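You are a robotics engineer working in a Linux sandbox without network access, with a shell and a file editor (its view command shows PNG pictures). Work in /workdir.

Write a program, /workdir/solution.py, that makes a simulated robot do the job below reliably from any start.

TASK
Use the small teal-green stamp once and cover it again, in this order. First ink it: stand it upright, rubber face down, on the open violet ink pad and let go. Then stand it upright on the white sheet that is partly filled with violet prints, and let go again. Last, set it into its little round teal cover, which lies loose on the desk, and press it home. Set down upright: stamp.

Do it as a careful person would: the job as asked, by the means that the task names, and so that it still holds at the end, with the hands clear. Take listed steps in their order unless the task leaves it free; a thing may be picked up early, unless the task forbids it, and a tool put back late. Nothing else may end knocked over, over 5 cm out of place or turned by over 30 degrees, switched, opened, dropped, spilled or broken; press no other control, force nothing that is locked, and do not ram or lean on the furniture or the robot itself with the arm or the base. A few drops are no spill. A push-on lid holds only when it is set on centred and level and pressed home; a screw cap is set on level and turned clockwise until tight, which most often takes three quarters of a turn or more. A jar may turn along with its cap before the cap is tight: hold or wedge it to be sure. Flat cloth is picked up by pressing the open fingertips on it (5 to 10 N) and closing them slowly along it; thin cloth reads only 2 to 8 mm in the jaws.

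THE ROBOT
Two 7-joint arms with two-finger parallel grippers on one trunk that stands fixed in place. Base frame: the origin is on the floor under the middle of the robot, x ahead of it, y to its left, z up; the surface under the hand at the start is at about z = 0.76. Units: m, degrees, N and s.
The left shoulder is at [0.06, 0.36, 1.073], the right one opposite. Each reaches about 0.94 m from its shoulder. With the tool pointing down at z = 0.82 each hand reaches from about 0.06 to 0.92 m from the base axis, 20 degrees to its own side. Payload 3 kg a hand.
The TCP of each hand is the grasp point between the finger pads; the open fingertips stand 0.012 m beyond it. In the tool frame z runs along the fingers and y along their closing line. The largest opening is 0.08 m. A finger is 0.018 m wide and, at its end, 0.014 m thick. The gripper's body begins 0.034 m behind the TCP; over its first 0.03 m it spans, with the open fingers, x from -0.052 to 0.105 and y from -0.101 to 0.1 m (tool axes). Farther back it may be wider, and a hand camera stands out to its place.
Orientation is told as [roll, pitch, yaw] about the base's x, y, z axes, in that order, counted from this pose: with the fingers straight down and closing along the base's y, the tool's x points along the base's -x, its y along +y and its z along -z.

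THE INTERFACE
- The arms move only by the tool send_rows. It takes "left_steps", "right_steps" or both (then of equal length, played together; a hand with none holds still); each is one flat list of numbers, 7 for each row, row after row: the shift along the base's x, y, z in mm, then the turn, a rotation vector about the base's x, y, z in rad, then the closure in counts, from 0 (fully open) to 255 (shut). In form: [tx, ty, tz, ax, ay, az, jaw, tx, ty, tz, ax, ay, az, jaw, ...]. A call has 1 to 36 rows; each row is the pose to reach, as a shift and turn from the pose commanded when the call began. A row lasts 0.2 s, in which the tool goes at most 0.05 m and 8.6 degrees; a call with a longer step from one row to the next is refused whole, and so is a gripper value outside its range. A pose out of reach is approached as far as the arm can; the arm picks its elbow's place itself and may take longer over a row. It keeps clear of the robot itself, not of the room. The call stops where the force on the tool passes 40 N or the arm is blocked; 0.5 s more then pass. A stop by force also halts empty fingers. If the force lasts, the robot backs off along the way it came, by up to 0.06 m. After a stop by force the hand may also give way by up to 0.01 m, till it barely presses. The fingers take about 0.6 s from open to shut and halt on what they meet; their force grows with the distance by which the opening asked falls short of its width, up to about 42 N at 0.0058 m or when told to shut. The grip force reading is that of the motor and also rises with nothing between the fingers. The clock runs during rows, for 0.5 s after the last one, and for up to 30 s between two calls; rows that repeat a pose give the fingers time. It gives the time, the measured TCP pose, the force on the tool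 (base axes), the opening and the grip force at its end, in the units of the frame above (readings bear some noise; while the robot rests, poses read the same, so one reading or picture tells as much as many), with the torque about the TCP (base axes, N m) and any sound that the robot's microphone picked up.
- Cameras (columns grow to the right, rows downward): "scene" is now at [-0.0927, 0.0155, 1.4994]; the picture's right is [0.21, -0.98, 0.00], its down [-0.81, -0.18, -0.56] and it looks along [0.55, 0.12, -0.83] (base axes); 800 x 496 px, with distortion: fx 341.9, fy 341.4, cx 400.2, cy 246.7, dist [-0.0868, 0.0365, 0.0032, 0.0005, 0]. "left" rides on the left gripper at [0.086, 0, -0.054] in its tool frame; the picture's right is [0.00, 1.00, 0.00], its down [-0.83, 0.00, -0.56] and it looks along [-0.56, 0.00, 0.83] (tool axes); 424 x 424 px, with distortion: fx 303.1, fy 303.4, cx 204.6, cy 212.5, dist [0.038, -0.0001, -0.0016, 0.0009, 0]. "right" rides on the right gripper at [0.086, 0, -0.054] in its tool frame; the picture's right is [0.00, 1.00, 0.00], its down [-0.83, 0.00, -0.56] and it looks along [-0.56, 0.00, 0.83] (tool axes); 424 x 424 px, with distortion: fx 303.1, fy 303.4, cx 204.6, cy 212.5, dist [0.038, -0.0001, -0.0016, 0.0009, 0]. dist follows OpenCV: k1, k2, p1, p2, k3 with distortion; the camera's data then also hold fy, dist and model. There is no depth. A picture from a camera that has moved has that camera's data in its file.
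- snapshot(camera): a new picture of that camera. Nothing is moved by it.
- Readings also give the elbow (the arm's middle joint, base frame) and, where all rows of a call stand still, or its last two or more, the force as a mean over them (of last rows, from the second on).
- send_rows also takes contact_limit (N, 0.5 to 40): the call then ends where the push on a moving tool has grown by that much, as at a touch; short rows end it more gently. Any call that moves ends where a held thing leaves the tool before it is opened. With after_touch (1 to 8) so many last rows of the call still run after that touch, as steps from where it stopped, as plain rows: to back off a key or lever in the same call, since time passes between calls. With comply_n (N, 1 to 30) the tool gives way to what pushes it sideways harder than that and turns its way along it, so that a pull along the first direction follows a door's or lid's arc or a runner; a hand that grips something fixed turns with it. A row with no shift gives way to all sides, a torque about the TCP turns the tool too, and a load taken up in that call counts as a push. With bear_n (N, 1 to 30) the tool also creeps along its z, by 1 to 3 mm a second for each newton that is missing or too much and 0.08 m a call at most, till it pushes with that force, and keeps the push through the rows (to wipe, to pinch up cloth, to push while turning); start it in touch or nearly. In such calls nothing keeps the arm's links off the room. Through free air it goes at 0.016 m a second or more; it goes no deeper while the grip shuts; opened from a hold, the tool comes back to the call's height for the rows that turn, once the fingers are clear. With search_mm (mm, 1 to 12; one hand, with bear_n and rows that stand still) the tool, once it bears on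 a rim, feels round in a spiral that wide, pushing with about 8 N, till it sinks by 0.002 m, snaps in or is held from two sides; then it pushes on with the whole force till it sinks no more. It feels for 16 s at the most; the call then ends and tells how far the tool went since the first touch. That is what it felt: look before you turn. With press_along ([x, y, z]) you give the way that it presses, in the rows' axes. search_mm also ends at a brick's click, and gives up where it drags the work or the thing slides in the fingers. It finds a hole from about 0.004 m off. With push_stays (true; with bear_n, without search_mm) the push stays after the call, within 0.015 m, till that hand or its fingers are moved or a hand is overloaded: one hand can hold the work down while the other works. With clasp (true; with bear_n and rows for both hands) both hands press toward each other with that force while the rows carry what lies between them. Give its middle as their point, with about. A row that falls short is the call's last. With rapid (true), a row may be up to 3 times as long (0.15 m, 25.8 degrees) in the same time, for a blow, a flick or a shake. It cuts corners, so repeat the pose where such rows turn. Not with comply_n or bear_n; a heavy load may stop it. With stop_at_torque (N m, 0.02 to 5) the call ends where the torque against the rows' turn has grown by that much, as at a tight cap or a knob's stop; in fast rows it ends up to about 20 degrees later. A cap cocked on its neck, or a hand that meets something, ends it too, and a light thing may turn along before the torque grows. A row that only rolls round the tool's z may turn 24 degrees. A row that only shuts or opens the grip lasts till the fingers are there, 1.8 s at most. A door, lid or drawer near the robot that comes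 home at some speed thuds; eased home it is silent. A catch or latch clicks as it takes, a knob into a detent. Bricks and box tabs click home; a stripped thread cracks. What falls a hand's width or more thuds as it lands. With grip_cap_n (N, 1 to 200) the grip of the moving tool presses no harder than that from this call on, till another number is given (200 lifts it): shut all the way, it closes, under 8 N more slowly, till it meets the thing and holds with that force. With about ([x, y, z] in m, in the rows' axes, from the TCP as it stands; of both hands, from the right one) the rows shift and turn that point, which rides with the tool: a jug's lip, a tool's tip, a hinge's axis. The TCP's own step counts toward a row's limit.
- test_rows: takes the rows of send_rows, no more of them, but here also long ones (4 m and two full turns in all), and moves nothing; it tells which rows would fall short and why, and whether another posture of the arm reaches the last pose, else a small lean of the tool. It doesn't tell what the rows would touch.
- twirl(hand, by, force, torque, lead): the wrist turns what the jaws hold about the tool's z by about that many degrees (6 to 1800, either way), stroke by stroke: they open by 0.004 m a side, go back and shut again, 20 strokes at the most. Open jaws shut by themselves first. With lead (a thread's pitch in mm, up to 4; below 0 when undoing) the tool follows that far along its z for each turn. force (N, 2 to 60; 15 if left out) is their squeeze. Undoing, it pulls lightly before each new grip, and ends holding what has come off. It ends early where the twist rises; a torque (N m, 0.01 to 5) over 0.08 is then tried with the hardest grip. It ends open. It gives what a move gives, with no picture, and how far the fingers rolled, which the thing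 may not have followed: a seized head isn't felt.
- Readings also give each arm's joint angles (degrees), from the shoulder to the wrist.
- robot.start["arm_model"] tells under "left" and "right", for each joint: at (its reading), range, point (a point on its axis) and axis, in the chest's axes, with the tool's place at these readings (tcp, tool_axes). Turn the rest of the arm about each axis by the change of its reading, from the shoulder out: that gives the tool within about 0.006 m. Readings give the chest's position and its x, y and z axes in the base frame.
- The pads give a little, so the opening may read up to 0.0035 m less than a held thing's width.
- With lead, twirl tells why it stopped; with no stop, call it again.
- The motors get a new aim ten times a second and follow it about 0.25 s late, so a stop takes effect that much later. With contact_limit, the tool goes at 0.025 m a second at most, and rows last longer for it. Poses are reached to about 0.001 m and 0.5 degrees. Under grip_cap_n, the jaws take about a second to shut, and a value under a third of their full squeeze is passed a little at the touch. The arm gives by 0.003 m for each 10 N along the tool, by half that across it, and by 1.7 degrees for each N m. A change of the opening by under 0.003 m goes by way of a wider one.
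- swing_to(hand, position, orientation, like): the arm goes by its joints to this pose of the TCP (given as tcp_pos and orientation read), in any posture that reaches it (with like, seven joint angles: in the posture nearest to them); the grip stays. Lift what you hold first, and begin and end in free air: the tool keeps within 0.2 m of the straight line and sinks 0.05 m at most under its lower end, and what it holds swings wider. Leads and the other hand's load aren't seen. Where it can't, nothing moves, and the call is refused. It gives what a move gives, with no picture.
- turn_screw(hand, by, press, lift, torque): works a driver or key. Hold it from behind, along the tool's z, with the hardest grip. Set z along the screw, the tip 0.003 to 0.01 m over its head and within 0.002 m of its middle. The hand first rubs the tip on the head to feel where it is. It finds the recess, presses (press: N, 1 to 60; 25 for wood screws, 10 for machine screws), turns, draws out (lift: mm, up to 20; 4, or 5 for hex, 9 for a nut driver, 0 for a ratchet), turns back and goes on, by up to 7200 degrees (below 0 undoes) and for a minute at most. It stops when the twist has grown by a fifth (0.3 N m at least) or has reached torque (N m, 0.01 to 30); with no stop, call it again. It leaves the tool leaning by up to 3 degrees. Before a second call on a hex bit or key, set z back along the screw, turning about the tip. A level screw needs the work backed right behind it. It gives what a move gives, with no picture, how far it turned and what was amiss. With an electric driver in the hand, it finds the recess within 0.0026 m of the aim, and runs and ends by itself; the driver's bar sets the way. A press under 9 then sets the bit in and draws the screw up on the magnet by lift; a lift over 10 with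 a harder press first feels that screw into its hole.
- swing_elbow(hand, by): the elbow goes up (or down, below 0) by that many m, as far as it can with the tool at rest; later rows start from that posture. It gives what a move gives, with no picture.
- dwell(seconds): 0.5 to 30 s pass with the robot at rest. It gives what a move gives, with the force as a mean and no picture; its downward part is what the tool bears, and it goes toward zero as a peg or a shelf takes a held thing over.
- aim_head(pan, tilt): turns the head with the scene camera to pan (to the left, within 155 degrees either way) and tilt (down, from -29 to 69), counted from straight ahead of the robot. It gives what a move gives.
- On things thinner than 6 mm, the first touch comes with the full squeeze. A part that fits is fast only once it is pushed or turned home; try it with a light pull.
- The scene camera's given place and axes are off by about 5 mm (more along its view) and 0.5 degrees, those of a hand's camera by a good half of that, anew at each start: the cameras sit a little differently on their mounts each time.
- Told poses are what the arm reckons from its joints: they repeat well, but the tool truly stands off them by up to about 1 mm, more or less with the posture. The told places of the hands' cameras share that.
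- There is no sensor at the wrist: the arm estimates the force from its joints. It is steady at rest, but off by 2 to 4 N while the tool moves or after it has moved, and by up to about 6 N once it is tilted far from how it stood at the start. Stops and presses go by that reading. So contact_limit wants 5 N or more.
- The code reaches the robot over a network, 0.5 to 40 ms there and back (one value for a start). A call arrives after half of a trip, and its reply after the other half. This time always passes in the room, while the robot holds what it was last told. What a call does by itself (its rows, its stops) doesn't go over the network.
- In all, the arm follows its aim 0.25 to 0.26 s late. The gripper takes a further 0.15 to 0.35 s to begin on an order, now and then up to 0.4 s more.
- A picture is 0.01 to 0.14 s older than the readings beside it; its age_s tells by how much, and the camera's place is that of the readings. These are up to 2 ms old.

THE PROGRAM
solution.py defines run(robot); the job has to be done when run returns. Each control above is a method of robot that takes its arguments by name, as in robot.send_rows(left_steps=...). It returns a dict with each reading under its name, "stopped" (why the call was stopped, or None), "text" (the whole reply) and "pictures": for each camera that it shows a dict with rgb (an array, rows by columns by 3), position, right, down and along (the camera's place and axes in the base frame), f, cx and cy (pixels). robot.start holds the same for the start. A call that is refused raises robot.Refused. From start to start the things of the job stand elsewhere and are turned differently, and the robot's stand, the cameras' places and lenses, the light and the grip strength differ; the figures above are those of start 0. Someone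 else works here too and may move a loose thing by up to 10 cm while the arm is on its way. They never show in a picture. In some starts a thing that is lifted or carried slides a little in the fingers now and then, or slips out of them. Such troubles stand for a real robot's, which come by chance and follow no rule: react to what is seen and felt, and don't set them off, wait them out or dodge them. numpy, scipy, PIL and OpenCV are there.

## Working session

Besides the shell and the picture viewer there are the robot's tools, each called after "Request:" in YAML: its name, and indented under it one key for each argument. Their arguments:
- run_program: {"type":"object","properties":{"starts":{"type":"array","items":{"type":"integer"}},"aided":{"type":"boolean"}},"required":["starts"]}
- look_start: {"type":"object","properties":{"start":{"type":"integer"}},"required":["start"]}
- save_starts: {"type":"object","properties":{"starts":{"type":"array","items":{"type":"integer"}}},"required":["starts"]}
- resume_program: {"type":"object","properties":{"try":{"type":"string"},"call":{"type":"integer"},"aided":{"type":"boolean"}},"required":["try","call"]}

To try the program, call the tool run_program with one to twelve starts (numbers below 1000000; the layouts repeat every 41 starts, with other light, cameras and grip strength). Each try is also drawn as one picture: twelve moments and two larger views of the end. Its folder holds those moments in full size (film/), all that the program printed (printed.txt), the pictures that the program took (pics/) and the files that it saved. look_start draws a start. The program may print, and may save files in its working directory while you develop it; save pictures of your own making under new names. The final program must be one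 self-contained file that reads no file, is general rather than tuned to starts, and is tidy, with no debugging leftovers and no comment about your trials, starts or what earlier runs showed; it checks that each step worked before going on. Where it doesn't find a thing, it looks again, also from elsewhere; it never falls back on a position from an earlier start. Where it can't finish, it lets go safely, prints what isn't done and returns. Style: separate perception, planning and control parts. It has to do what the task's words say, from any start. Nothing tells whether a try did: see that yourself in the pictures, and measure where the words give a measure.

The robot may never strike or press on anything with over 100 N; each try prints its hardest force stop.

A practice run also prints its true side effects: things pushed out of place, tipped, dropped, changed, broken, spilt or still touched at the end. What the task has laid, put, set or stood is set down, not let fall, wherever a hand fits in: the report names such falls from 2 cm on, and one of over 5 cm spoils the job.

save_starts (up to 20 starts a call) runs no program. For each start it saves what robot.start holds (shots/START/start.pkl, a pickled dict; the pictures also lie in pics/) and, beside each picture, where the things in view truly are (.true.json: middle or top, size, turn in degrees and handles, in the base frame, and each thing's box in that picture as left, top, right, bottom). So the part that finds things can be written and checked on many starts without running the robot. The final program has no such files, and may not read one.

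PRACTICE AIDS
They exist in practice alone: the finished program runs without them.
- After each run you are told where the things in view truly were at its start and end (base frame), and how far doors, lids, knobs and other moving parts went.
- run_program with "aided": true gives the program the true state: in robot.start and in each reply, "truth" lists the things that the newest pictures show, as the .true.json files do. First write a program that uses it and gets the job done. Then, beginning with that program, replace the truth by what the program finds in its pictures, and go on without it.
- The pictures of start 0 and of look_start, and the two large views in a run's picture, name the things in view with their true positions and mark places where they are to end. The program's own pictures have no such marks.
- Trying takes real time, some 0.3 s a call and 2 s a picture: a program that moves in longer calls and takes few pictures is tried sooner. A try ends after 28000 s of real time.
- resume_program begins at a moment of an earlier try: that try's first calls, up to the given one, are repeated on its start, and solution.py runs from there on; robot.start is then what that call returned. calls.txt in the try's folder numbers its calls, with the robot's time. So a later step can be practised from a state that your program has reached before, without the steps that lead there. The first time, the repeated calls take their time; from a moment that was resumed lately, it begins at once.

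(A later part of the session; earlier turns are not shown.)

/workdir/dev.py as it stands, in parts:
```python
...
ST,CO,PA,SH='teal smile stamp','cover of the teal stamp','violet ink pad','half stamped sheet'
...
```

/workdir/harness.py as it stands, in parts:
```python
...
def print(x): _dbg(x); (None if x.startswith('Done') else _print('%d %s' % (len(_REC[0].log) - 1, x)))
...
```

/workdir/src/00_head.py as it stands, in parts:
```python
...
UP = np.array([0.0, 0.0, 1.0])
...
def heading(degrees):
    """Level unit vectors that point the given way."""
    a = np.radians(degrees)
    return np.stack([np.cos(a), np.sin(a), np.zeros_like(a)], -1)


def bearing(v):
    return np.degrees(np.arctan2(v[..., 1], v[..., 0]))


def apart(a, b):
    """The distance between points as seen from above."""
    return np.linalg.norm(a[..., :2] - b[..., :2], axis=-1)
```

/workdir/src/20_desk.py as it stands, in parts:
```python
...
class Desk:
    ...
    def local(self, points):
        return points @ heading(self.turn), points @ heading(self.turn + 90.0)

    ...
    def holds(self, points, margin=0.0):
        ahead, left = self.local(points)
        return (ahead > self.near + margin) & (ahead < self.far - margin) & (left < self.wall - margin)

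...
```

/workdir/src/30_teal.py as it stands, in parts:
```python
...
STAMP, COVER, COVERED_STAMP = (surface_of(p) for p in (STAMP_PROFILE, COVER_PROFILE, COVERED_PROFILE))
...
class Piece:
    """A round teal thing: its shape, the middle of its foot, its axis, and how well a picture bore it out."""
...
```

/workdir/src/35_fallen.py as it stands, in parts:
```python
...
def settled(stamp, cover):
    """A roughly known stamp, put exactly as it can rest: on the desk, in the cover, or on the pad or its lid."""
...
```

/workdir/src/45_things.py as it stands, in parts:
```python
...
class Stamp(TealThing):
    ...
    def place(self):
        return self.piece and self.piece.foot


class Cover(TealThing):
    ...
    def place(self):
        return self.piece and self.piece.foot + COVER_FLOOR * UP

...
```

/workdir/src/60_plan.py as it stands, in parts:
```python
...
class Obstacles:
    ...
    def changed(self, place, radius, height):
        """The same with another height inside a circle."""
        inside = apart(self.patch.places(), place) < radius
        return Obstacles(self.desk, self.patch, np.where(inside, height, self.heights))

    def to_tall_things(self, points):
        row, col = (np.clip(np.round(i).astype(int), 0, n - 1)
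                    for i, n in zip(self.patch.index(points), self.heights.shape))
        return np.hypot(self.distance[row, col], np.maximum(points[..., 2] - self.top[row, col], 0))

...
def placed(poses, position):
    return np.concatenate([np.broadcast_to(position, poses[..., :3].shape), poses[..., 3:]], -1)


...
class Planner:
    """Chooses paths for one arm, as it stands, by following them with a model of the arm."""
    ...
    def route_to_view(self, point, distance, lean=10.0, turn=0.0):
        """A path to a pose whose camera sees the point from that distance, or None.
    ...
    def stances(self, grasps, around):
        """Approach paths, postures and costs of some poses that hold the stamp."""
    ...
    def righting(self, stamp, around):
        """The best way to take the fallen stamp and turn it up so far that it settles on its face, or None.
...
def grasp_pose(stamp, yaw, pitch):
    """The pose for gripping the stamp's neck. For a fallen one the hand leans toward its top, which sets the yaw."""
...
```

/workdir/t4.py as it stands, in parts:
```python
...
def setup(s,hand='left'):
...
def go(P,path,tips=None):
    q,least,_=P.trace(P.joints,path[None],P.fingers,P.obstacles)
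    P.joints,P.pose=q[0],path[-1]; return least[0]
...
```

```bash
cd /workdir && cat > t22.py <<'E'
from t4 import *
def lying(m,b): return settled(Piece(STAMP,m,UP).placed(m+0.01*UP,heading(b)-0.19*UP),Piece(COVER,m+1,UP))
rng=np.random.default_rng(int(sys.argv[1])); res=[]
for s in map(int,sys.argv[2:]):
    d,T,desk,ob,arm,q,pose=setup(s)
    foot=lambda n:np.array([*T[n]['centre'][:2],.76])
    P=Planner(arm,q,pose,0.05,ob); go(P,P.route_to_view(desk.place(desk.near+0.25,desk.wall-0.5),0.42)); q0,p0=P.joints,P.pose
    pts=[foot(ST),foot(PA),foot(SH)-0.075*heading(desk.turn+15),foot(CO)]
    for k in range(6):
        i=k%3; m=pts[i]+rng.random()*(pts[i+1]-pts[i])+0.035*heading(rng.random()*360)
        if not desk.holds(m,0.015) or ob.to_tall_things(m)<0.02: continue
        b=rng.random()*360; st=lying(m,b)
        P.joints,P.pose=q0,p0; P.obstacles=ob; r=P.route_to_view(m,0.26,32,60)
        if r is not None: go(P,r)
        P.obstacles=ob.changed(m,0.014,0.026)
        if P.righting(st,ob): continue
        ok=[p for p in (-22,41,-1,1,-18,18,32) if np.isfinite(P.stances(np.array([grasp_pose(st,y,p) for y in (-180,180)]),ob)[2]).any()]
        b0=bearing(m-arm.shoulder)
        print(s,'r%.2f w%.2f t%.2f'%(apart(m,arm.shoulder),desk.wall-desk.local(m)[1],ob.to_tall_things(m)),'dir %d'%((b-b0)%360),'grasps',ok,'inplace',''.join('x' if P.righting(lying(m,b0+a),ob) else '.' for a in range(0,360,45)),flush=True)
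E
(OMP_NUM_THREADS=1 python3 t22.py 0 $(seq 0 2 40) > /tmp/a.txt & OMP_NUM_THREADS=1 python3 t22.py 1 $(seq 1 4 39) > /tmp/b.txt; wait); cat /tmp/a.txt /tmp/b.txt
```

```text
0 r0.58 w0.26 t0.20 dir 36 grasps [-1, 1, 18, 32] inplace xx.xxxxx
0 r0.73 w0.55 t0.10 dir 307 grasps [1, 18] inplace ...xxxx.
4 r0.73 w0.28 t0.17 dir 351 grasps [-1, 1] inplace .xxxxxx.
4 r0.79 w0.37 t0.08 dir 304 grasps [1] inplace ..xxx...
4 r0.83 w0.57 t0.09 dir 56 grasps [] inplace ........
6 r0.60 w0.40 t0.07 dir 64 grasps [-1, 1] inplace ..xxxxxx
8 r0.78 w0.18 t0.31 dir 268 grasps [-22, 41, -1, -18, 18, 32] inplace .....x..
10 r0.74 w0.35 t0.11 dir 30 grasps [-1, 1] inplace ...xxx..
10 r0.77 w0.58 t0.10 dir 29 grasps [-1, 1] inplace ..xx.xx.
10 r0.78 w0.57 t0.09 dir 3 grasps [-1, 1] inplace ..x..xx.
12 r0.71 w0.55 t0.07 dir 163 grasps [-1, 1] inplace ...xxxxx
14 r0.74 w0.40 t0.05 dir 315 grasps [-1, 1] inplace ..xxx...
16 r0.65 w0.25 t0.20 dir 66 grasps [-1, 1, 18, 32] inplace ..xxxxxx
16 r0.60 w0.36 t0.10 dir 42 grasps [-1, 1, -18, 18] inplace xxxxxx..
16 r0.81 w0.52 t0.08 dir 330 grasps [] inplace ...x....
16 r0.75 w0.28 t0.20 dir 42 grasps [1] inplace ...xxxx.
16 r0.87 w0.50 t0.15 dir 339 grasps [] inplace ........
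18 r0.66 w0.10 t0.34 dir 155 grasps [] inplace ........
18 r0.63 w0.42 t0.05 dir 311 grasps [-1, 1] inplace ..xxxxx.
18 r0.71 w0.50 t0.02 dir 346 grasps [-18, 18] inplace ......x.
18 r0.85 w0.43 t0.15 dir 264 grasps [] inplace ........
20 r0.56 w0.41 t0.11 dir 304 grasps [-1, 1, -18, 18] inplace xxxxxxxx
20 r0.66 w0.55 t0.11 dir 94 grasps [-1, 1, 18, 32] inplace xxxxxxxx
20 r0.63 w0.41 t0.05 dir 24 grasps [-1, 1] inplace ..xxxx..
24 r0.72 w0.56 t0.14 dir 14 grasps [-1, 1, -18, 18] inplace .xxxxxxx
24 r0.80 w0.41 t0.05 dir 73 grasps [-1, 1] inplace ...x....
24 r0.74 w0.25 t0.20 dir 328 grasps [1] inplace ...xxxx.
24 r0.73 w0.39 t0.06 dir 284 grasps [-1, 1, -18] inplace .xxxx...
26 r0.89 w0.59 t0.13 dir 29 grasps [] inplace ........
26 r0.92 w0.61 t0.16 dir 57 grasps [] inplace ........
28 r0.81 w0.64 t0.18 dir 217 grasps [-22, -18, 18, 32] inplace ........
28 r0.77 w0.30 t0.14 dir 300 grasps [-1, 1] inplace ..xxxxx.
28 r0.73 w0.53 t0.10 dir 323 grasps [-1, 1, -18, 18] inplace ..x.xxx.
30 r0.74 w0.61 t0.17 dir 340 grasps [-1, 1] inplace ..xxxxx.
32 r0.75 w0.56 t0.12 dir 72 grasps [-1, 1, 18, 32] inplace ..xxxxx.
32 r0.78 w0.37 t0.07 dir 267 grasps [-1, 1] inplace ..xxx...
34 r0.86 w0.26 t0.25 dir 72 grasps [] inplace ........
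36 r0.79 w0.57 t0.11 dir 288 grasps [-1, 1] inplace ...xxxx.
36 r0.80 w0.58 t0.11 dir 321 grasps [] inplace ...xxx..
38 r0.67 w0.47 t0.03 dir 56 grasps [-1, 1] inplace ....xxx.
38 r0.69 w0.50 t0.03 dir 80 grasps [-1, 1] inplace ....xxx.
40 r0.61 w0.45 t0.07 dir 331 grasps [-1, 1] inplace x..xxxxx
40 r0.64 w0.46 t0.04 dir 73 grasps [-1, 1] inplace ...xxxx.
5 r0.89 w0.19 t0.30 dir 264 grasps [] inplace ........
5 r0.80 w0.37 t0.08 dir 237 grasps [-1, 1, 18, 32] inplace ...x.x..
9 r0.82 w0.38 t0.08 dir 114 grasps [-22, 41, -18, 18, 32] inplace ........
9 r0.74 w0.53 t0.09 dir 331 grasps [-1, 1] inplace ..x.xxx.
9 r0.84 w0.44 t0.04 dir 93 grasps [] inplace ........
13 r0.73 w0.61 t0.14 dir 1 grasps [-1, 1] inplace .xxxxxx.
13 r0.72 w0.43 t0.03 dir 30 grasps [-1, 1, -18, 18] inplace ..xx....
13 r0.84 w0.37 t0.18 dir 73 grasps [] inplace ........
21 r0.56 w0.18 t0.28 dir 73 grasps [-1, 1, -18, 18] inplace xx.xxxxx
21 r0.79 w0.48 t0.02 dir 152 grasps [-1, 1] inplace ........
25 r0.71 w0.24 t0.22 dir 11 grasps [1, -18, 18] inplace ...xxxx.
25 r0.71 w0.19 t0.27 dir 159 grasps [41, -1, -18, 32] inplace ....xxx.
29 r0.68 w0.38 t0.07 dir 298 grasps [-1, 1] inplace .xxxxx.x
33 r0.83 w0.28 t0.21 dir 198 grasps [-22, 41, -18, 18, 32] inplace ........
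33 r0.73 w0.52 t0.07 dir 317 grasps [-1, 1, -18, 18] inplace ..x.xxx.
33 r0.80 w0.50 t0.02 dir 22 grasps [] inplace ........
33 r0.77 w0.28 t0.18 dir 322 grasps [-1, 1] inplace ..xxxx..
33 r0.78 w0.51 t0.03 dir 340 grasps [-1, 1] inplace .....x..
37 r0.72 w0.54 t0.09 dir 149 grasps [-1, 1] inplace .x..xxxx
37 r0.69 w0.48 t0.04 dir 106 grasps [] inplace ...xxxxx
```

```bash
cd /workdir && cat build.sh && wc -l src/*.py && cat src/00_head.py src/10_view.py src/20_desk.py src/25_calib.py
```

```text
#!/bin/bash
cd /workdir
if [ "$1" = final ]; then cat src/*.py > solution.py
elif [ -n "$1" ]; then cat src/*.py $1 harness.py > solution.py
else cat src/*.py harness.py > solution.py; fi
python3 -m py_compile solution.py && wc -l solution.py
   61 src/00_head.py
  155 src/10_view.py
  107 src/20_desk.py
   43 src/25_calib.py
  248 src/30_teal.py
   67 src/35_fallen.py
   81 src/40_flat.py
   83 src/45_things.py
  138 src/50_arm.py
  309 src/60_plan.py
  142 src/70_hand.py
  348 src/80_job.py
 1782 total
"""Ink the teal stamp, print it on the sheet and press it into its cover.

The file has four parts: perception (pictures to places), planning (places to
arm paths), control (paths to robot calls) and the job that strings them together.
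Lengths are in metres and angles in degrees, in the robot's base frame.
"""
from dataclasses import dataclass, replace

import cv2
import numpy as np
from scipy import ndimage
from scipy.optimize import least_squares
from scipy.spatial.transform import Rotation

# ----------------------------------------------------------------------------
# What is known beforehand: the desk's height and the shapes of the things
# ----------------------------------------------------------------------------
DESK_Z = 0.76
UP = np.array([0.0, 0.0, 1.0])

# Bodies of revolution, as (height over the foot, radius).
STAMP_PROFILE = np.array([
    (0.0, 8.6), (2.0, 9.9), (4.0, 12.1), (6.0, 12.7), (8.0, 12.75), (10.0, 12.1), (13.0, 11.0),
    (16.0, 10.2), (20.0, 9.3), (26.0, 8.4), (33.0, 7.5), (38.6, 7.0), (39.3, 6.6)]) / 1000
COVER_PROFILE = np.array([(0.0, 12.5), (2.9, 12.8), (5.7, 12.85)]) / 1000
INKED_HEIGHT = 0.012       # up to here the inked stamp has the pad's colour
LYING_TILT = 101.0         # of the stamp's axis, when it lies on its side
SELF_RIGHTING = 26.0       # from this tilt it still drops back on its face
COVER_FLOOR = 0.002        # the stamp's foot is this high when it is pressed home
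COVER_SEAT = 0.003         # and this high when it stands loose in the cover
COVER_RIM = 0.006
COVERED_PROFILE = np.vstack([COVER_PROFILE, STAMP_PROFILE[STAMP_PROFILE[:, 0] > 0.003] + (COVER_FLOOR, 0)])
PAD_SIZE = (0.095, 0.064)
PAD_HEIGHT = 0.012
SHEET_SIZE = (0.297, 0.210)
SURVEY_WIDTH = 1.0


class Trouble(Exception):
    """A step cannot go on in the way that it was begun."""


def unit(v):
    return v / np.linalg.norm(v, axis=-1, keepdims=True)


def heading(degrees):
    """Level unit vectors that point the given way."""
    a = np.radians(degrees)
    return np.stack([np.cos(a), np.sin(a), np.zeros_like(a)], -1)


def bearing(v):
    return np.degrees(np.arctan2(v[..., 1], v[..., 0]))


def apart(a, b):
    """The distance between points as seen from above."""
    return np.linalg.norm(a[..., :2] - b[..., :2], axis=-1)


# ----------------------------------------------------------------------------
# Perception: cameras
# ----------------------------------------------------------------------------
@dataclass(frozen=True)
class Patch:
    """A level grid of cells; rows run along x and columns along y."""
    x0: float
    y0: float
    rows: int
    cols: int
    cell: float

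    @classmethod
    def around(cls, centre, half, cell):
        n = int(round(half / cell))
        return cls(centre[0] - n * cell, centre[1] - n * cell, 2 * n + 1, 2 * n + 1, cell)

    @classmethod
    def covering(cls, points, cell):
        low, high = points[:, :2].min(0), points[:, :2].max(0)
        return cls(*low, *(np.ceil((high - low) / cell).astype(int) + 1), cell)

    def place(self, row, col, z=DESK_Z):
        row, col = np.asarray(row, float), np.asarray(col, float)
        return np.stack([self.x0 + row * self.cell, self.y0 + col * self.cell, np.full(row.shape, z)], -1)

    def places(self, z=DESK_Z):
        return self.place(*np.indices((self.rows, self.cols)), z)

    def index(self, points):
        return (points[..., 0] - self.x0) / self.cell, (points[..., 1] - self.y0) / self.cell


@dataclass(frozen=True)
class View:
    """A picture with its camera. The columns of axes are right, down and along."""
    rgb: np.ndarray
    position: np.ndarray
    axes: np.ndarray
    lens: np.ndarray
    dist: np.ndarray
    clear: np.ndarray           # False where the robot's own fingers are in the way

    @classmethod
    def of(cls, picture):
        rgb = np.asarray(picture["rgb"], np.float32)
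        axes = np.column_stack([picture[k] for k in ("right", "down", "along")])
        lens = np.array([[picture["f"], 0, picture["cx"]],
                         [0, picture.get("fy", picture["f"]), picture["cy"]], [0, 0, 1]])
        return cls(rgb, np.array(picture["position"], float), Rotation.from_matrix(axes).as_matrix(), lens,
                   np.array(picture.get("dist", np.zeros(5)), float), np.ones(rgb.shape[:2], bool))

    def project(self, points):
        """Pixels (column, row) of points; far outside the picture for those out of sight."""
        local = (np.asarray(points) - self.position) @ self.axes
        depth = np.maximum(local[..., 2], 1e-6)
        x, y = local[..., 0] / depth, local[..., 1] / depth
        r2 = x * x + y * y
        lost = r2 > 2.5
        x, y, r2 = (np.where(lost, 0.0, a) for a in (x, y, r2))
        k1, k2, p1, p2, k3 = self.dist
        radial = 1 + r2 * (k1 + r2 * (k2 + r2 * k3))
        u = self.lens[0, 0] * (x * radial + 2 * p1 * x * y + p2 * (r2 + 2 * x * x)) + self.lens[0, 2]
        v = self.lens[1, 1] * (y * radial + p1 * (r2 + 2 * y * y) + 2 * p2 * x * y) + self.lens[1, 2]
        return np.where(lost[..., None], -1e3, np.stack([u, v], -1))

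    def scale(self, point):
        """Pixels to the metre at a point."""
        return self.lens[0, 0] / np.linalg.norm(point - self.position)

    def shows(self, point):
        return self.sample(self.rgb, self.project(point[None, None]))[1].all()

    def rays(self, pixels):
        """The rays through the pixels, each as long as takes it one metre down."""
        pixels = np.asarray(pixels, float)
        flat = cv2.undistortPoints(pixels.reshape(-1, 1, 2), self.lens, self.dist).reshape(-1, 2)
        rays = np.column_stack([flat, np.ones(len(flat))]) @ self.axes.T
        return (rays / np.maximum(-rays[:, 2:], 1e-3)).reshape(pixels.shape[:-1] + (3,))

    def cast(self, pixels, z):
        """Where the rays through the pixels meet the level plane at height z."""
        return self.position + self.rays(pixels) * (self.position[2] - z)

    def sample(self, image, pixels):
        """Values of an image at an array of pixels, and whether each pixel shows the room."""
        u, v = (np.ascontiguousarray(pixels[..., k], np.float32) for k in (0, 1))
        values = cv2.remap(image, u, v, cv2.INTER_LINEAR, borderMode=cv2.BORDER_REPLICATE)
        return values, cv2.remap(self.clear.astype(np.float32), u, v, cv2.INTER_LINEAR) > 0.99

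    def from_above(self, patch, z=DESK_Z):
        """The picture as a map of the level plane at height z, and which cells were seen."""
        return self.sample(self.rgb, self.project(patch.places(z)))

    def corrected(self, correction):
        """This view with its camera shifted and turned (a rotation vector) in the camera's own axes."""
        return replace(self, position=self.position + self.axes @ correction[:3],
                       axes=self.axes @ Rotation.from_rotvec(correction[3:]).as_matrix())

    def without(self, solids):
        """This view with the outlines of some convex solids (arrays of corners) blanked."""
        clear = self.clear.astype(np.uint8)
        for corners in solids:
            pixels = self.project(corners).reshape(-1, 2)
            pixels = pixels[pixels[:, 0] > -999]
            if len(pixels) > 2:
                cv2.fillConvexPoly(clear, cv2.convexHull(np.round(pixels).astype(np.int32)), 0)
        return replace(self, clear=clear.astype(bool))


def smooth(image, sigma):
    return cv2.GaussianBlur(image, (0, 0), sigma)


def disc(radius):
    r = max(1, int(round(radius)))
    return cv2.getStructuringElement(cv2.MORPH_ELLIPSE, (2 * r + 1, 2 * r + 1))


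def opened(mask, radius):
    return cv2.morphologyEx(mask.astype(np.uint8), cv2.MORPH_OPEN, disc(radius)).astype(bool)


def closed(mask, radius):
    return cv2.morphologyEx(mask.astype(np.uint8), cv2.MORPH_CLOSE, disc(radius)).astype(bool)


def grown(mask, radius):
    return cv2.dilate(mask.astype(np.uint8), disc(radius)).astype(bool)


def shares(rgb):
    """Red, green and blue as shares of their sum; very dark pixels come out grey."""
    total = rgb.sum(-1, keepdims=True)
    return np.moveaxis((rgb + 3) / (total + 9), -1, 0)


def tints(rgb):
    """Log ratios of green to red and of blue to green; very dark pixels come out grey."""
    red, green, blue = np.moveaxis(np.log(rgb + 5), -1, 0)
    return green - red, blue - green


def violet(rgb, least=0.42):
    return tints(smooth(rgb, 0.7))[1] > least


def detail(rgb, seen, fine, coarse):
    """Band-passed log brightness per colour, which changes little with exposure and glare."""
    log = np.log(rgb + 12) * seen[..., None]
    weight = seen.astype(np.float32)
    near, far = (smooth(log, s) / np.maximum(smooth(weight, s), 1e-3)[..., None] for s in (fine, coarse))
    return ((near - far) * seen[..., None]).astype(np.float32)


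# ----------------------------------------------------------------------------
# Perception: the desk, its walls and what stands tall on it
# ----------------------------------------------------------------------------
@dataclass(frozen=True)
class Desk:
    """The desk top in its own axes: ahead, toward the window, and left, toward the side wall."""
    turn: float
    near: float
    far: float
    wall: float

    def local(self, points):
        return points @ heading(self.turn), points @ heading(self.turn + 90.0)

    def place(self, ahead, left, z=DESK_Z):
        return ahead * heading(self.turn) + left * heading(self.turn + 90.0) + z * UP

    def room(self, points):
        """Distance from the side wall, which begins at the near edge, and from the window."""
        ahead, left = self.local(points)
        before, beside = self.near - ahead, self.wall - left
        corner = np.hypot(np.maximum(before, 0), np.maximum(beside, 0)) + np.minimum(np.maximum(before, beside), 0)
        return np.minimum(corner, self.far - ahead)

    def holds(self, points, margin=0.0):
        ahead, left = self.local(points)
        return (ahead > self.near + margin) & (ahead < self.far - margin) & (left < self.wall - margin)

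    def corners(self, width):
        return np.array([self.place(a, b) for a in (self.near, self.far) for b in (self.wall, self.wall - width)])


def wood_mask(rgb, seen):
    rgb = smooth(rgb, 0.8)
    red, green, blue = shares(rgb)
    brown = seen & (red - blue > 0.09) & (red - green > 0.015) & (green - blue > 0.03) & (rgb[..., 0] > 55)
    if brown.sum() < 200:
        return np.zeros_like(brown)
    return opened(brown & (rgb[..., 0] > 0.55 * np.median(rgb[..., 0][brown])), 1)


def find_desk(views, cell=0.004):
    """Fits the desk's three edges to the wood that the views show. Unseen wood only makes it smaller."""
    patch = Patch(-0.1, -0.8, int(1.4 / cell), int(2.0 / cell), cell)
    places = patch.places()
    wood, rim = np.zeros((2, patch.rows, patch.cols), bool)
    for view in views:
        rgb, seen = view.from_above(patch)
        mask = wood_mask(rgb, seen)
        wood |= mask
        rim |= mask & grown(~mask, 1) & ~grown(~seen, 2)
    labels, _ = ndimage.label(opened(wood, 2))
    wood = (labels > 0) & (np.bincount(labels.ravel())[labels] * cell ** 2 > 0.003)
    if wood.sum() * cell ** 2 < 0.03 or not (rim & wood).any():
        return None

    def straightness(turn):
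        bins = np.arange(-2, 2, cell)
        counts = [ndimage.gaussian_filter1d(np.histogram(edge @ heading(turn + a), bins)[0].astype(float), 1.0)
                  for a in (0.0, 90.0)]
        return sum((c ** 2).sum() for c in counts)

    edge, top = places[rim & wood], places[wood]
    turn = max(np.arange(0, 90, 0.25), key=straightness)
    turn = max(turn + np.array([-180.0, -90.0, 0.0, 90.0]), key=lambda t: np.percentile(top @ heading(t), 2))
    ahead, left = top @ heading(turn), top @ heading(turn + 90.0)

    def bound(values):
        """The highest value that a strip a few centimetres long still reaches."""
        return np.sort(values)[-min(len(values), int(0.06 / cell))]

    wall = bound(left)
    return Desk(float(turn), -bound(-ahead[left > wall - 0.25]), bound(ahead[left > wall - 0.8]), wall)


def raised_points(view, other):
    """Points of a view that match the other view far better well above the desk than on it."""
    levels = np.arange(-0.02, 0.076, 0.005)
    rays = view.rays(np.stack(np.indices(view.clear.shape)[::-1], -1))
    own, their = (detail(v.rgb, v.clear, 0.9, 6.0) for v in (view, other))
    costs, seen = [], ~grown(~view.clear, 4)
    for level in levels:
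        marks, shown = other.sample(their, other.project(view.position + rays * (view.position[2] - DESK_Z - level)))
        costs.append(smooth(((marks - own) ** 2).mean(-1), 2.0))
        seen &= ~grown(~shown, 4)
    costs = np.array(costs)
    flat, best = costs[levels < 0.016].min(0), costs.min(0)
    texture = smooth((own ** 2).mean(-1), 2.0)
    sure = opened(seen & (best < 0.4 * flat) & (best < 0.3 * texture) & (flat - best > 0.002) & (best < costs[-1]), 1)
    return view.position + rays[sure] * (view.position[2] - DESK_Z - levels[costs.argmin(0)[sure]])[:, None]


def tall_things(views, desk, patch):
    """A map of the heights of what stands tall on the desk, from a row of overlapping views."""
    heights, votes = np.zeros((2, patch.rows, patch.cols))
    for view, other in [*zip(views, views[1:]), *zip(views[1:], views)]:
        points = raised_points(view, other)
        points = points[desk.holds(points, 0.02)]
        row, col = np.round(patch.index(points)).astype(int)
        inside = (row >= 0) & (row < patch.rows) & (col >= 0) & (col < patch.cols)
        found = np.zeros_like(heights)
        np.maximum.at(found, (row[inside], col[inside]), points[inside, 2] - DESK_Z)
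        heights = np.maximum(heights, found)
        votes += grown(found > 0, 1)
    return np.where(votes >= 3, heights, 0.0)


# ----------------------------------------------------------------------------
# Perception: how a hand's camera really sits on its mount
# ----------------------------------------------------------------------------
def matching_pixels(first, second, patch):
    """Pairs of pixels at which two views show the same spots of the desk's plane."""
    maps, seen = zip(*(view.from_above(patch) for view in (first, second)))
    both = ~grown(~(seen[0] & seen[1]), 6)
    marks = [detail(m, s, 1.6, 8.0)[..., :2].mean(-1) for m, s in zip(maps, seen)]
    if both.mean() < 0.1:
        return np.zeros((2, 0, 2))
    one, two = (np.clip(128 + 40 * m / m[both].std(), 0, 255).astype(np.uint8) for m in marks)
    spots = cv2.goodFeaturesToTrack(one, 150, 0.08, 10, mask=(~grown(~both, 14)).astype(np.uint8), blockSize=9)
    if spots is None:
        return np.zeros((2, 0, 2))
    there, found, _ = cv2.calcOpticalFlowPyrLK(one, two, spots, None, winSize=(31, 31), maxLevel=2)
    back, _, _ = cv2.calcOpticalFlowPyrLK(two, one, there, None, winSize=(31, 31), maxLevel=2)
    good = (found[:, 0] > 0) & (np.linalg.norm(back - spots, axis=-1)[:, 0] < 0.5)
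    return np.array([view.project(patch.place(cells[good, 0, 1], cells[good, 0, 0]))
                     for view, cells in ((first, spots), (second, there))])


def calibrate(views, centre):
    """The camera's correction that makes views of the desk around centre agree, or None."""
    patch = Patch.around(centre, 0.11, 0.0007)
    pairs = [(a, b) for a in range(len(views)) for b in range(a)]
    doubt = np.repeat([0.004, 0.006], 3)
    correction = np.zeros(6)
    for tolerance in (0.001, 0.0003, 0.0002):
        fixed = [view.corrected(correction) for view in views]
        matches = [(a, b, matching_pixels(fixed[a], fixed[b], patch)) for a, b in pairs]
        matches = [match for match in matches if match[2].shape[1] >= 10]
        if len(matches) < len(views):
            return None

        def gaps(x):
            return np.vstack([views[a].corrected(x).cast(pixels[0], DESK_Z) - views[b].corrected(x).cast(pixels[1], DESK_Z)
                              for a, b, pixels in matches])[:, :2]

        correction = least_squares(lambda x: np.append(gaps(x) / tolerance, x / doubt), correction,
                                   loss="soft_l1", x_scale=doubt).x
    return correction if np.median(np.linalg.norm(gaps(correction), axis=1)) < 0.0008 else None
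```

```bash
cd /workdir && cat src/30_teal.py src/35_fallen.py
```

```text
# ----------------------------------------------------------------------------
# Perception: the stamp and its cover, by their outlines
# ----------------------------------------------------------------------------
def frame_about(axis, other):
    """Three axes as rows: the first at right angles to both vectors, the last along axis."""
    first = unit(np.cross(axis, other))
    return np.array([first, np.cross(axis, first), axis])


def surface_of(profile):
    """Rings of points on a body of revolution about z."""
    heights = np.union1d(profile[:, 0], np.arange(0, profile[-1, 0], 0.0015))
    radii = np.interp(heights, *profile.T)
    return radii[:, None, None] * heading(np.arange(0.0, 360.0, 4.0)) + heights[:, None, None] * UP


STAMP, COVER, COVERED_STAMP = (surface_of(p) for p in (STAMP_PROFILE, COVER_PROFILE, COVERED_PROFILE))


@dataclass(frozen=True)
class Piece:
    """A round teal thing: its shape, the middle of its foot, its axis, and how well a picture bore it out."""
    shape: np.ndarray
    foot: np.ndarray
    axis: np.ndarray
    support: float = 0.0

    @property
    def length(self):
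        return self.shape[-1, 0, 2]

    @property
    def middle(self):
        return self.foot + self.axis * self.length / 2

    @property
    def tilt(self):
        return np.degrees(np.arccos(np.clip(self.axis[2], -1, 1)))

    @property
    def fallen(self):
        return self.tilt > 8

    @property
    def frame(self):
        return frame_about(self.axis, np.eye(3)[np.argmin(np.abs(self.axis))])

    @property
    def surface(self):
        return self.foot + self.shape @ self.frame

    @property
    def level(self):
        """The height of its lowest point."""
        return self.surface[..., 2].min()

    def placed(self, middle, axis):
        return replace(self, foot=middle - unit(axis) * self.length / 2, axis=unit(axis))

    def moved(self, turn, shift):
        return replace(self, foot=turn @ self.foot + shift, axis=turn @ self.axis)

    def silhouette(self, view):
        mask = np.zeros(view.clear.shape, np.uint8)
        rings = np.round(16 * view.project(self.surface[:, ::2])).astype(np.int32)
        if rings.min() > -15000:
            for lower, upper in zip(rings, rings[1:]):
                cv2.fillConvexPoly(mask, cv2.convexHull(np.vstack([lower, upper])), 1, shift=4)
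        return mask.astype(bool)


def outline(view, piece):
    """Points of the piece's shape that lie on its outline in a view, with the outward directions there."""
    mask = piece.silhouette(view).astype(np.uint8)
    borders, _ = cv2.findContours(mask, cv2.RETR_EXTERNAL, cv2.CHAIN_APPROX_NONE)
    if not borders or len(borders[0]) < 12:
        return np.zeros((0, 3)), np.zeros((0, 2))
    border = borders[0][::1 + len(borders[0]) // 130, 0]
    down, right = np.gradient(smooth(mask.astype(np.float32), 2.0))
    normals = -unit(np.column_stack([g[border[:, 1], border[:, 0]] for g in (right, down)]) + 1e-9)
    pixels = view.project(piece.surface).reshape(-1, 2)
    out, along = (n @ pixels.T - (n * border).sum(1, keepdims=True) for n in (normals, normals[:, ::-1] * [-1, 1]))
    chosen = np.argmax(np.where((np.abs(along) < 2) & (out < 3), out, -np.inf), 1)
    return piece.shape.reshape(-1, 3)[chosen], normals


def teal_signals(view, shape):
    """Three images: one that falls from teal to desk or sheet, one that falls from teal to pad, and blueness."""
    red_weight = 1.15 if shape is COVER else 1.6            # ink stains make the stamp dark rather than green
    rgb = smooth(view.rgb, 0.8)
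    red, green, blue = np.moveaxis(rgb, -1, 0)
    return np.dstack([green - red_weight * red, 2 * green - red - 0.7 * blue, tints(rgb)[1]])


@dataclass(frozen=True)
class Edges:
    """Where teal ends along a set of lines in a picture."""
    pixels: np.ndarray
    strength: np.ndarray
    in_sight: np.ndarray
    on_pad: np.ndarray          # the pad lies behind the edge
    faded: np.ndarray           # the teal turns into the pad's colour before it ends


def teal_edges(view, signals, pixels, normals, reach):
    steps = np.arange(-reach - 1, reach + 1.01, 0.25)
    values, seen = view.sample(signals, pixels[:, None] + steps[:, None] * normals[:, None])
    in_sight, on_pad = seen[:, np.abs(steps) < 2.1].all(1), values[:, steps > 1, 2].max(1) > 0.52
    values = np.where(on_pad[:, None], values[..., 1], values[..., 0])
    falls = np.where(seen[:, :-4] & seen[:, 4:], values[:, :-4] - values[:, 4:], 0)
    steps = steps[2:-2]
    best = np.argmax(falls * (1 - 0.3 * (steps / reach) ** 2), 1)
    strength = falls[np.arange(len(best)), best]
    peak = np.maximum(falls - 0.6 * strength[:, None], 0) * (np.abs(steps - steps[best, None]) < 2.1)
    found = pixels + ((peak * steps).sum(1) / np.maximum(peak.sum(1), 1e-6))[:, None] * normals
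    within, beyond = view.sample(signals, np.array([found - 2 * normals, found + 2 * normals]))[0][..., 2]
    return Edges(found, strength, in_sight, on_pad, on_pad & ((within > 0.05) | (beyond < 0.52)))


def tamed(misses):
    """Misses whose squares grow only slowly once they are large."""
    return np.sign(misses) * np.sqrt(np.log1p(misses ** 2))


def fit_outline(view, guess, shifts, leans, reach):
    """Moves a piece till its outline lies on the picture's edges, which are sought within reach.

    The rows of shifts and leans are the ways in which its middle and its axis may move, each
    as long as such a move is likely to be.
    """
    def posed(x):
        return guess.placed(guess.middle + x[:len(shifts)] @ shifts, guess.axis + x[len(shifts):] @ leans)

    def misses(x):
        piece = posed(x)
        return ((view.project(piece.foot + points @ piece.frame) - pixels) * normals).sum(1)

    signals, scale = teal_signals(view, guess.shape), view.scale(guess.middle)
    x = np.zeros(len(shifts) + len(leans))
    for width in np.maximum(np.round(scale * reach * np.array([1.0, 0.6, 0.3, 0.0])), 2):
        piece = posed(x)
        points, normals = outline(view, piece)
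        if not len(points):
            return replace(guess, support=0.0)
        edges = teal_edges(view, signals, view.project(piece.foot + points @ piece.frame), normals, width)
        judged = edges.in_sight & ~(edges.faded & (points[:, 2] < INKED_HEIGHT) & (guess.shape is STAMP))
        good = judged & (edges.strength > max(2.0, 0.2 * np.percentile(edges.strength, 75)))
        if good.sum() < 10 or edges.in_sight.mean() < 0.3:
            return replace(guess, support=0.0)
        points, normals, pixels = points[good], normals[good], edges.pixels[good]
        weight = np.sqrt(40 / len(points))
        x = least_squares(lambda x: np.append(weight * tamed(misses(x) / (0.25 * width)), x), x, xtol=1e-4).x
    tolerance = max(0.6, 0.0004 * scale) * np.where(edges.on_pad[good], 1.5, 1.0)
    return replace(posed(x), support=(np.abs(misses(x)) < tolerance).sum() / judged.sum())


def teal_mask(view):
    greener, bluer = tints(smooth(view.rgb, 0.8))
    return view.clear & (greener > 0.22) & (greener - bluer > 0.17) & (bluer > -0.4)


def teal_blobs(view, desk):
    """Masks and places of the teal patches on the desk that have about the size of the stamp or its cover."""
    labels, count = ndimage.label(closed(teal_mask(view), 2))
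    for label in 1 + np.flatnonzero(np.bincount(labels.ravel())[1:] >= 12):
        blob = labels == label
        place = view.cast(ndimage.center_of_mass(blob)[::-1], DESK_Z + 0.01)
        area = blob.sum() / view.scale(place) ** 2
        if 0.00004 < area < 0.0022 and desk.holds(place, -0.02):
            yield blob, place


def guesses(view, blob):
    """What a teal patch may be: the cover, or the stamp standing on the desk or the pad."""
    pixel = ndimage.center_of_mass(blob)[::-1]
    low = view.cast(pixel, DESK_Z + 0.003)
    away = unit((low - view.position) * [1, 1, 0])
    for shift in (0.0, 0.007):
        yield Piece(COVER, low + shift * away - 0.003 * UP, UP)
    for level in (DESK_Z, DESK_Z + PAD_HEIGHT):
        yield Piece(STAMP, view.cast(pixel, level + 0.018) - 0.018 * UP, UP)


def fit_standing(view, guess, reach=0.007):
    return fit_outline(view, guess, 0.01 * np.eye(3)[:2], np.zeros((0, 3)), reach)


def on_pad(view, piece):
    """Whether the surface round a piece is violet."""
    ring = piece.foot + 0.017 * heading(np.arange(0.0, 360.0, 10.0))
    masks = np.dstack([violet(view.rgb), piece.silhouette(view)]).astype(np.float32)
    (values,), (seen,) = view.sample(masks, view.project(ring[None]))
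    return 2 * (values[:, 0] > 0.5)[seen & (values[:, 1] == 0)].sum() > (seen & (values[:, 1] == 0)).sum()


def merit(view, piece, blob):
    """How well a piece explains a teal patch: edges met, no teal left over, and a stamp teal all over."""
    inside = piece.silhouette(view) & view.clear
    spill = (blob & ~grown(inside, 1)).sum() / blob.sum()
    if piece.shape is COVER or not inside.any():
        return piece.support - 1.5 * spill
    bare = max(0.7 - blob[inside].mean(), 0)
    wrong_level = on_pad(view, piece) != (piece.foot[2] > DESK_Z + PAD_HEIGHT / 2)
    return piece.support - 1.5 * spill - bare - 0.2 * wrong_level


def find_pieces(view, desk):
    """Each stamp or cover that a view may show, with its lead over the other reading of that patch.

    A patch that is partly out of sight has no lead.
    """
    fringe = grown(np.pad(~view.clear, 1, constant_values=True), 3)[1:-1, 1:-1]
    for blob, _ in teal_blobs(view, desk):
        fits = [fit_standing(view, guess) for guess in guesses(view, blob)]
        merits = np.array([merit(view, fit, blob) for fit in fits])
        is_cover = np.array([fit.shape is COVER for fit in fits])
        for own in (is_cover, ~is_cover):
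            best = np.argmax(np.where(own, merits, -np.inf))
            if merits[best] > 0.5:
                lead = merits[best] - max(merits[~own].max(), 0.3)
                yield fits[best], min(lead, 0.0) if (blob & fringe).any() else lead


def find_piece(views, desk, shape):
    """The clearest sighting of the stamp or the cover, or None."""
    sightings = [(piece, lead) for view in views for piece, lead in find_pieces(view, desk)
                 if piece.shape is shape and lead > 0.12]
    return max(sightings, key=lambda sighting: sighting[1])[0] if sightings else None


def follow_piece(view, piece):
    """The piece, placed more exactly if it stands, provided that the view shows it about where it was; else None."""
    if not piece.fallen:
        piece = max((fit_standing(view, piece, reach) for reach in (0.002, 0.007)), key=lambda fit: fit.support)
    inside = piece.silhouette(view) & view.clear
    return piece if (piece.fallen or piece.support > 0.62) and teal_mask(view)[inside].sum() > 0.1 * inside.sum() else None


def find_held_stamp(view, grasped, tool):
    """The stamp between the fingers, or None. Since the grasp it may have slid along them and leant toward one."""
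    shifts = np.diag([0.0002, 0.002, 0.005]) @ tool.T
    leans = np.array([0.08 * tool[:, 1], 0.007 * np.cross(tool[:, 1], grasped.axis)])
    fits = [fit_outline(view, replace(grasped, foot=grasped.foot + slide * tool[:, 2]), shifts, leans, 0.004)
            for slide in (0.0, 0.005, 0.010, 0.015)]
    best = max(fits, key=lambda fit: fit.support)
    return best if best.support > 0.35 else None


# ----------------------------------------------------------------------------
# Perception: the stamp after a fall, when it may stand, lean or lie anyhow
# ----------------------------------------------------------------------------
SKIN = STAMP[STAMP[:, 0, 2] > 0.004][::-4, ::8].reshape(-1, 3)
CORE_HEIGHTS = np.arange(0.007, 0.036, 0.0025)
CORE_RADII = np.interp(CORE_HEIGHTS, *STAMP_PROFILE.T)


class TealRegion:
    """A teal patch in one view, with the ink-coloured parts round it that may belong to the stamp too."""

    def __init__(self, view, blob, place):
        stained = blob | violet(view.rgb) | (tints(smooth(view.rgb, 0.8))[0] > 0.22)
        self.distances = [ndimage.distance_transform_edt(~m & view.clear) / view.scale(place) for m in (blob, stained)]
        border = np.argwhere(blob & grown(~blob, 1))[:, ::-1]
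        self.rays = unit(view.rays(border[np.linspace(0, len(border) - 1, 60).astype(int)]))
        self.view = view

    def misses(self, stamp):
        """How far the stamp stands out of the patch, and the patch out of the stamp."""
        pixels = self.view.project(stamp.foot + SKIN @ stamp.frame).T[::-1]
        off_teal, off_stains = (ndimage.map_coordinates(d, pixels, order=1, mode="nearest") for d in self.distances)
        core = stamp.foot + np.outer(CORE_HEIGHTS, stamp.axis) - self.view.position
        spilt = (np.linalg.norm(np.cross(self.rays[:, None], core), axis=-1) - CORE_RADII).min(1)
        return np.append(off_stains + 0.2 * off_teal * (SKIN[:, 2] > INKED_HEIGHT), np.maximum(spilt, 0))


def fit_regions(regions, middle, axis, may_lean=True):
    """The stamp near a given pose that best explains the regions, and its miss in mm, with leaning held against it."""
    guess = Piece(STAMP, middle, axis)

    def posed(x):
        return guess.placed(middle + 0.01 * x[:3], axis + may_lean * x[3:] @ guess.frame[:2])

    def misses(x):
        stamp = posed(x)
        return 1000 * np.concatenate([region.misses(stamp) for region in regions])

    fit = least_squares(misses, np.zeros(5), loss="soft_l1", xtol=3e-3, max_nfev=30)
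    return posed(fit.x), np.abs(fit.fun).mean() + 0.03 * may_lean


def find_fallen_stamp(views, desk):
    """The stamp as the last view and two before it agree on it, or None."""
    sightings = [(view, blob, place) for view in views for blob, place in teal_blobs(view, desk)]
    fits = []
    for middle in [place for view, _, place in sightings if view is views[-1]]:
        nearby = [sighting for sighting in sightings if apart(sighting[2], middle) < 0.03][-3:]
        if nearby[0][0] is not views[-1]:
            regions = [TealRegion(*sighting) for sighting in nearby]
            fits.append(fit_regions(regions, middle, UP, may_lean=False))
            fits += [fit_regions(regions, middle, axis) for axis in (UP, *heading(np.arange(0.0, 360.0, 60.0)))]
    fits = [(stamp, miss) for stamp, miss in fits if miss < 0.5 and -0.005 < stamp.level - DESK_Z < PAD_HEIGHT + 0.005]
    return min(fits, key=lambda fit: fit[1])[0] if fits else None


def settled(stamp, cover):
    """A roughly known stamp, put exactly as it can rest: on the desk, in the cover, or on the pad or its lid."""
    level = DESK_Z + PAD_HEIGHT * (stamp.level > DESK_Z + PAD_HEIGHT / 2)
    if not stamp.fallen:
        stamp = stamp.placed(stamp.middle, UP)
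        level = DESK_Z + COVER_SEAT if apart(stamp.foot, cover.foot) < 0.005 else level
    elif abs(stamp.tilt - LYING_TILT) < 5:
        stamp = stamp.placed(stamp.middle, heading(bearing(stamp.axis)) + UP / np.tan(np.radians(LYING_TILT)))
    return replace(stamp, foot=stamp.foot + (level - stamp.level) * UP)
```

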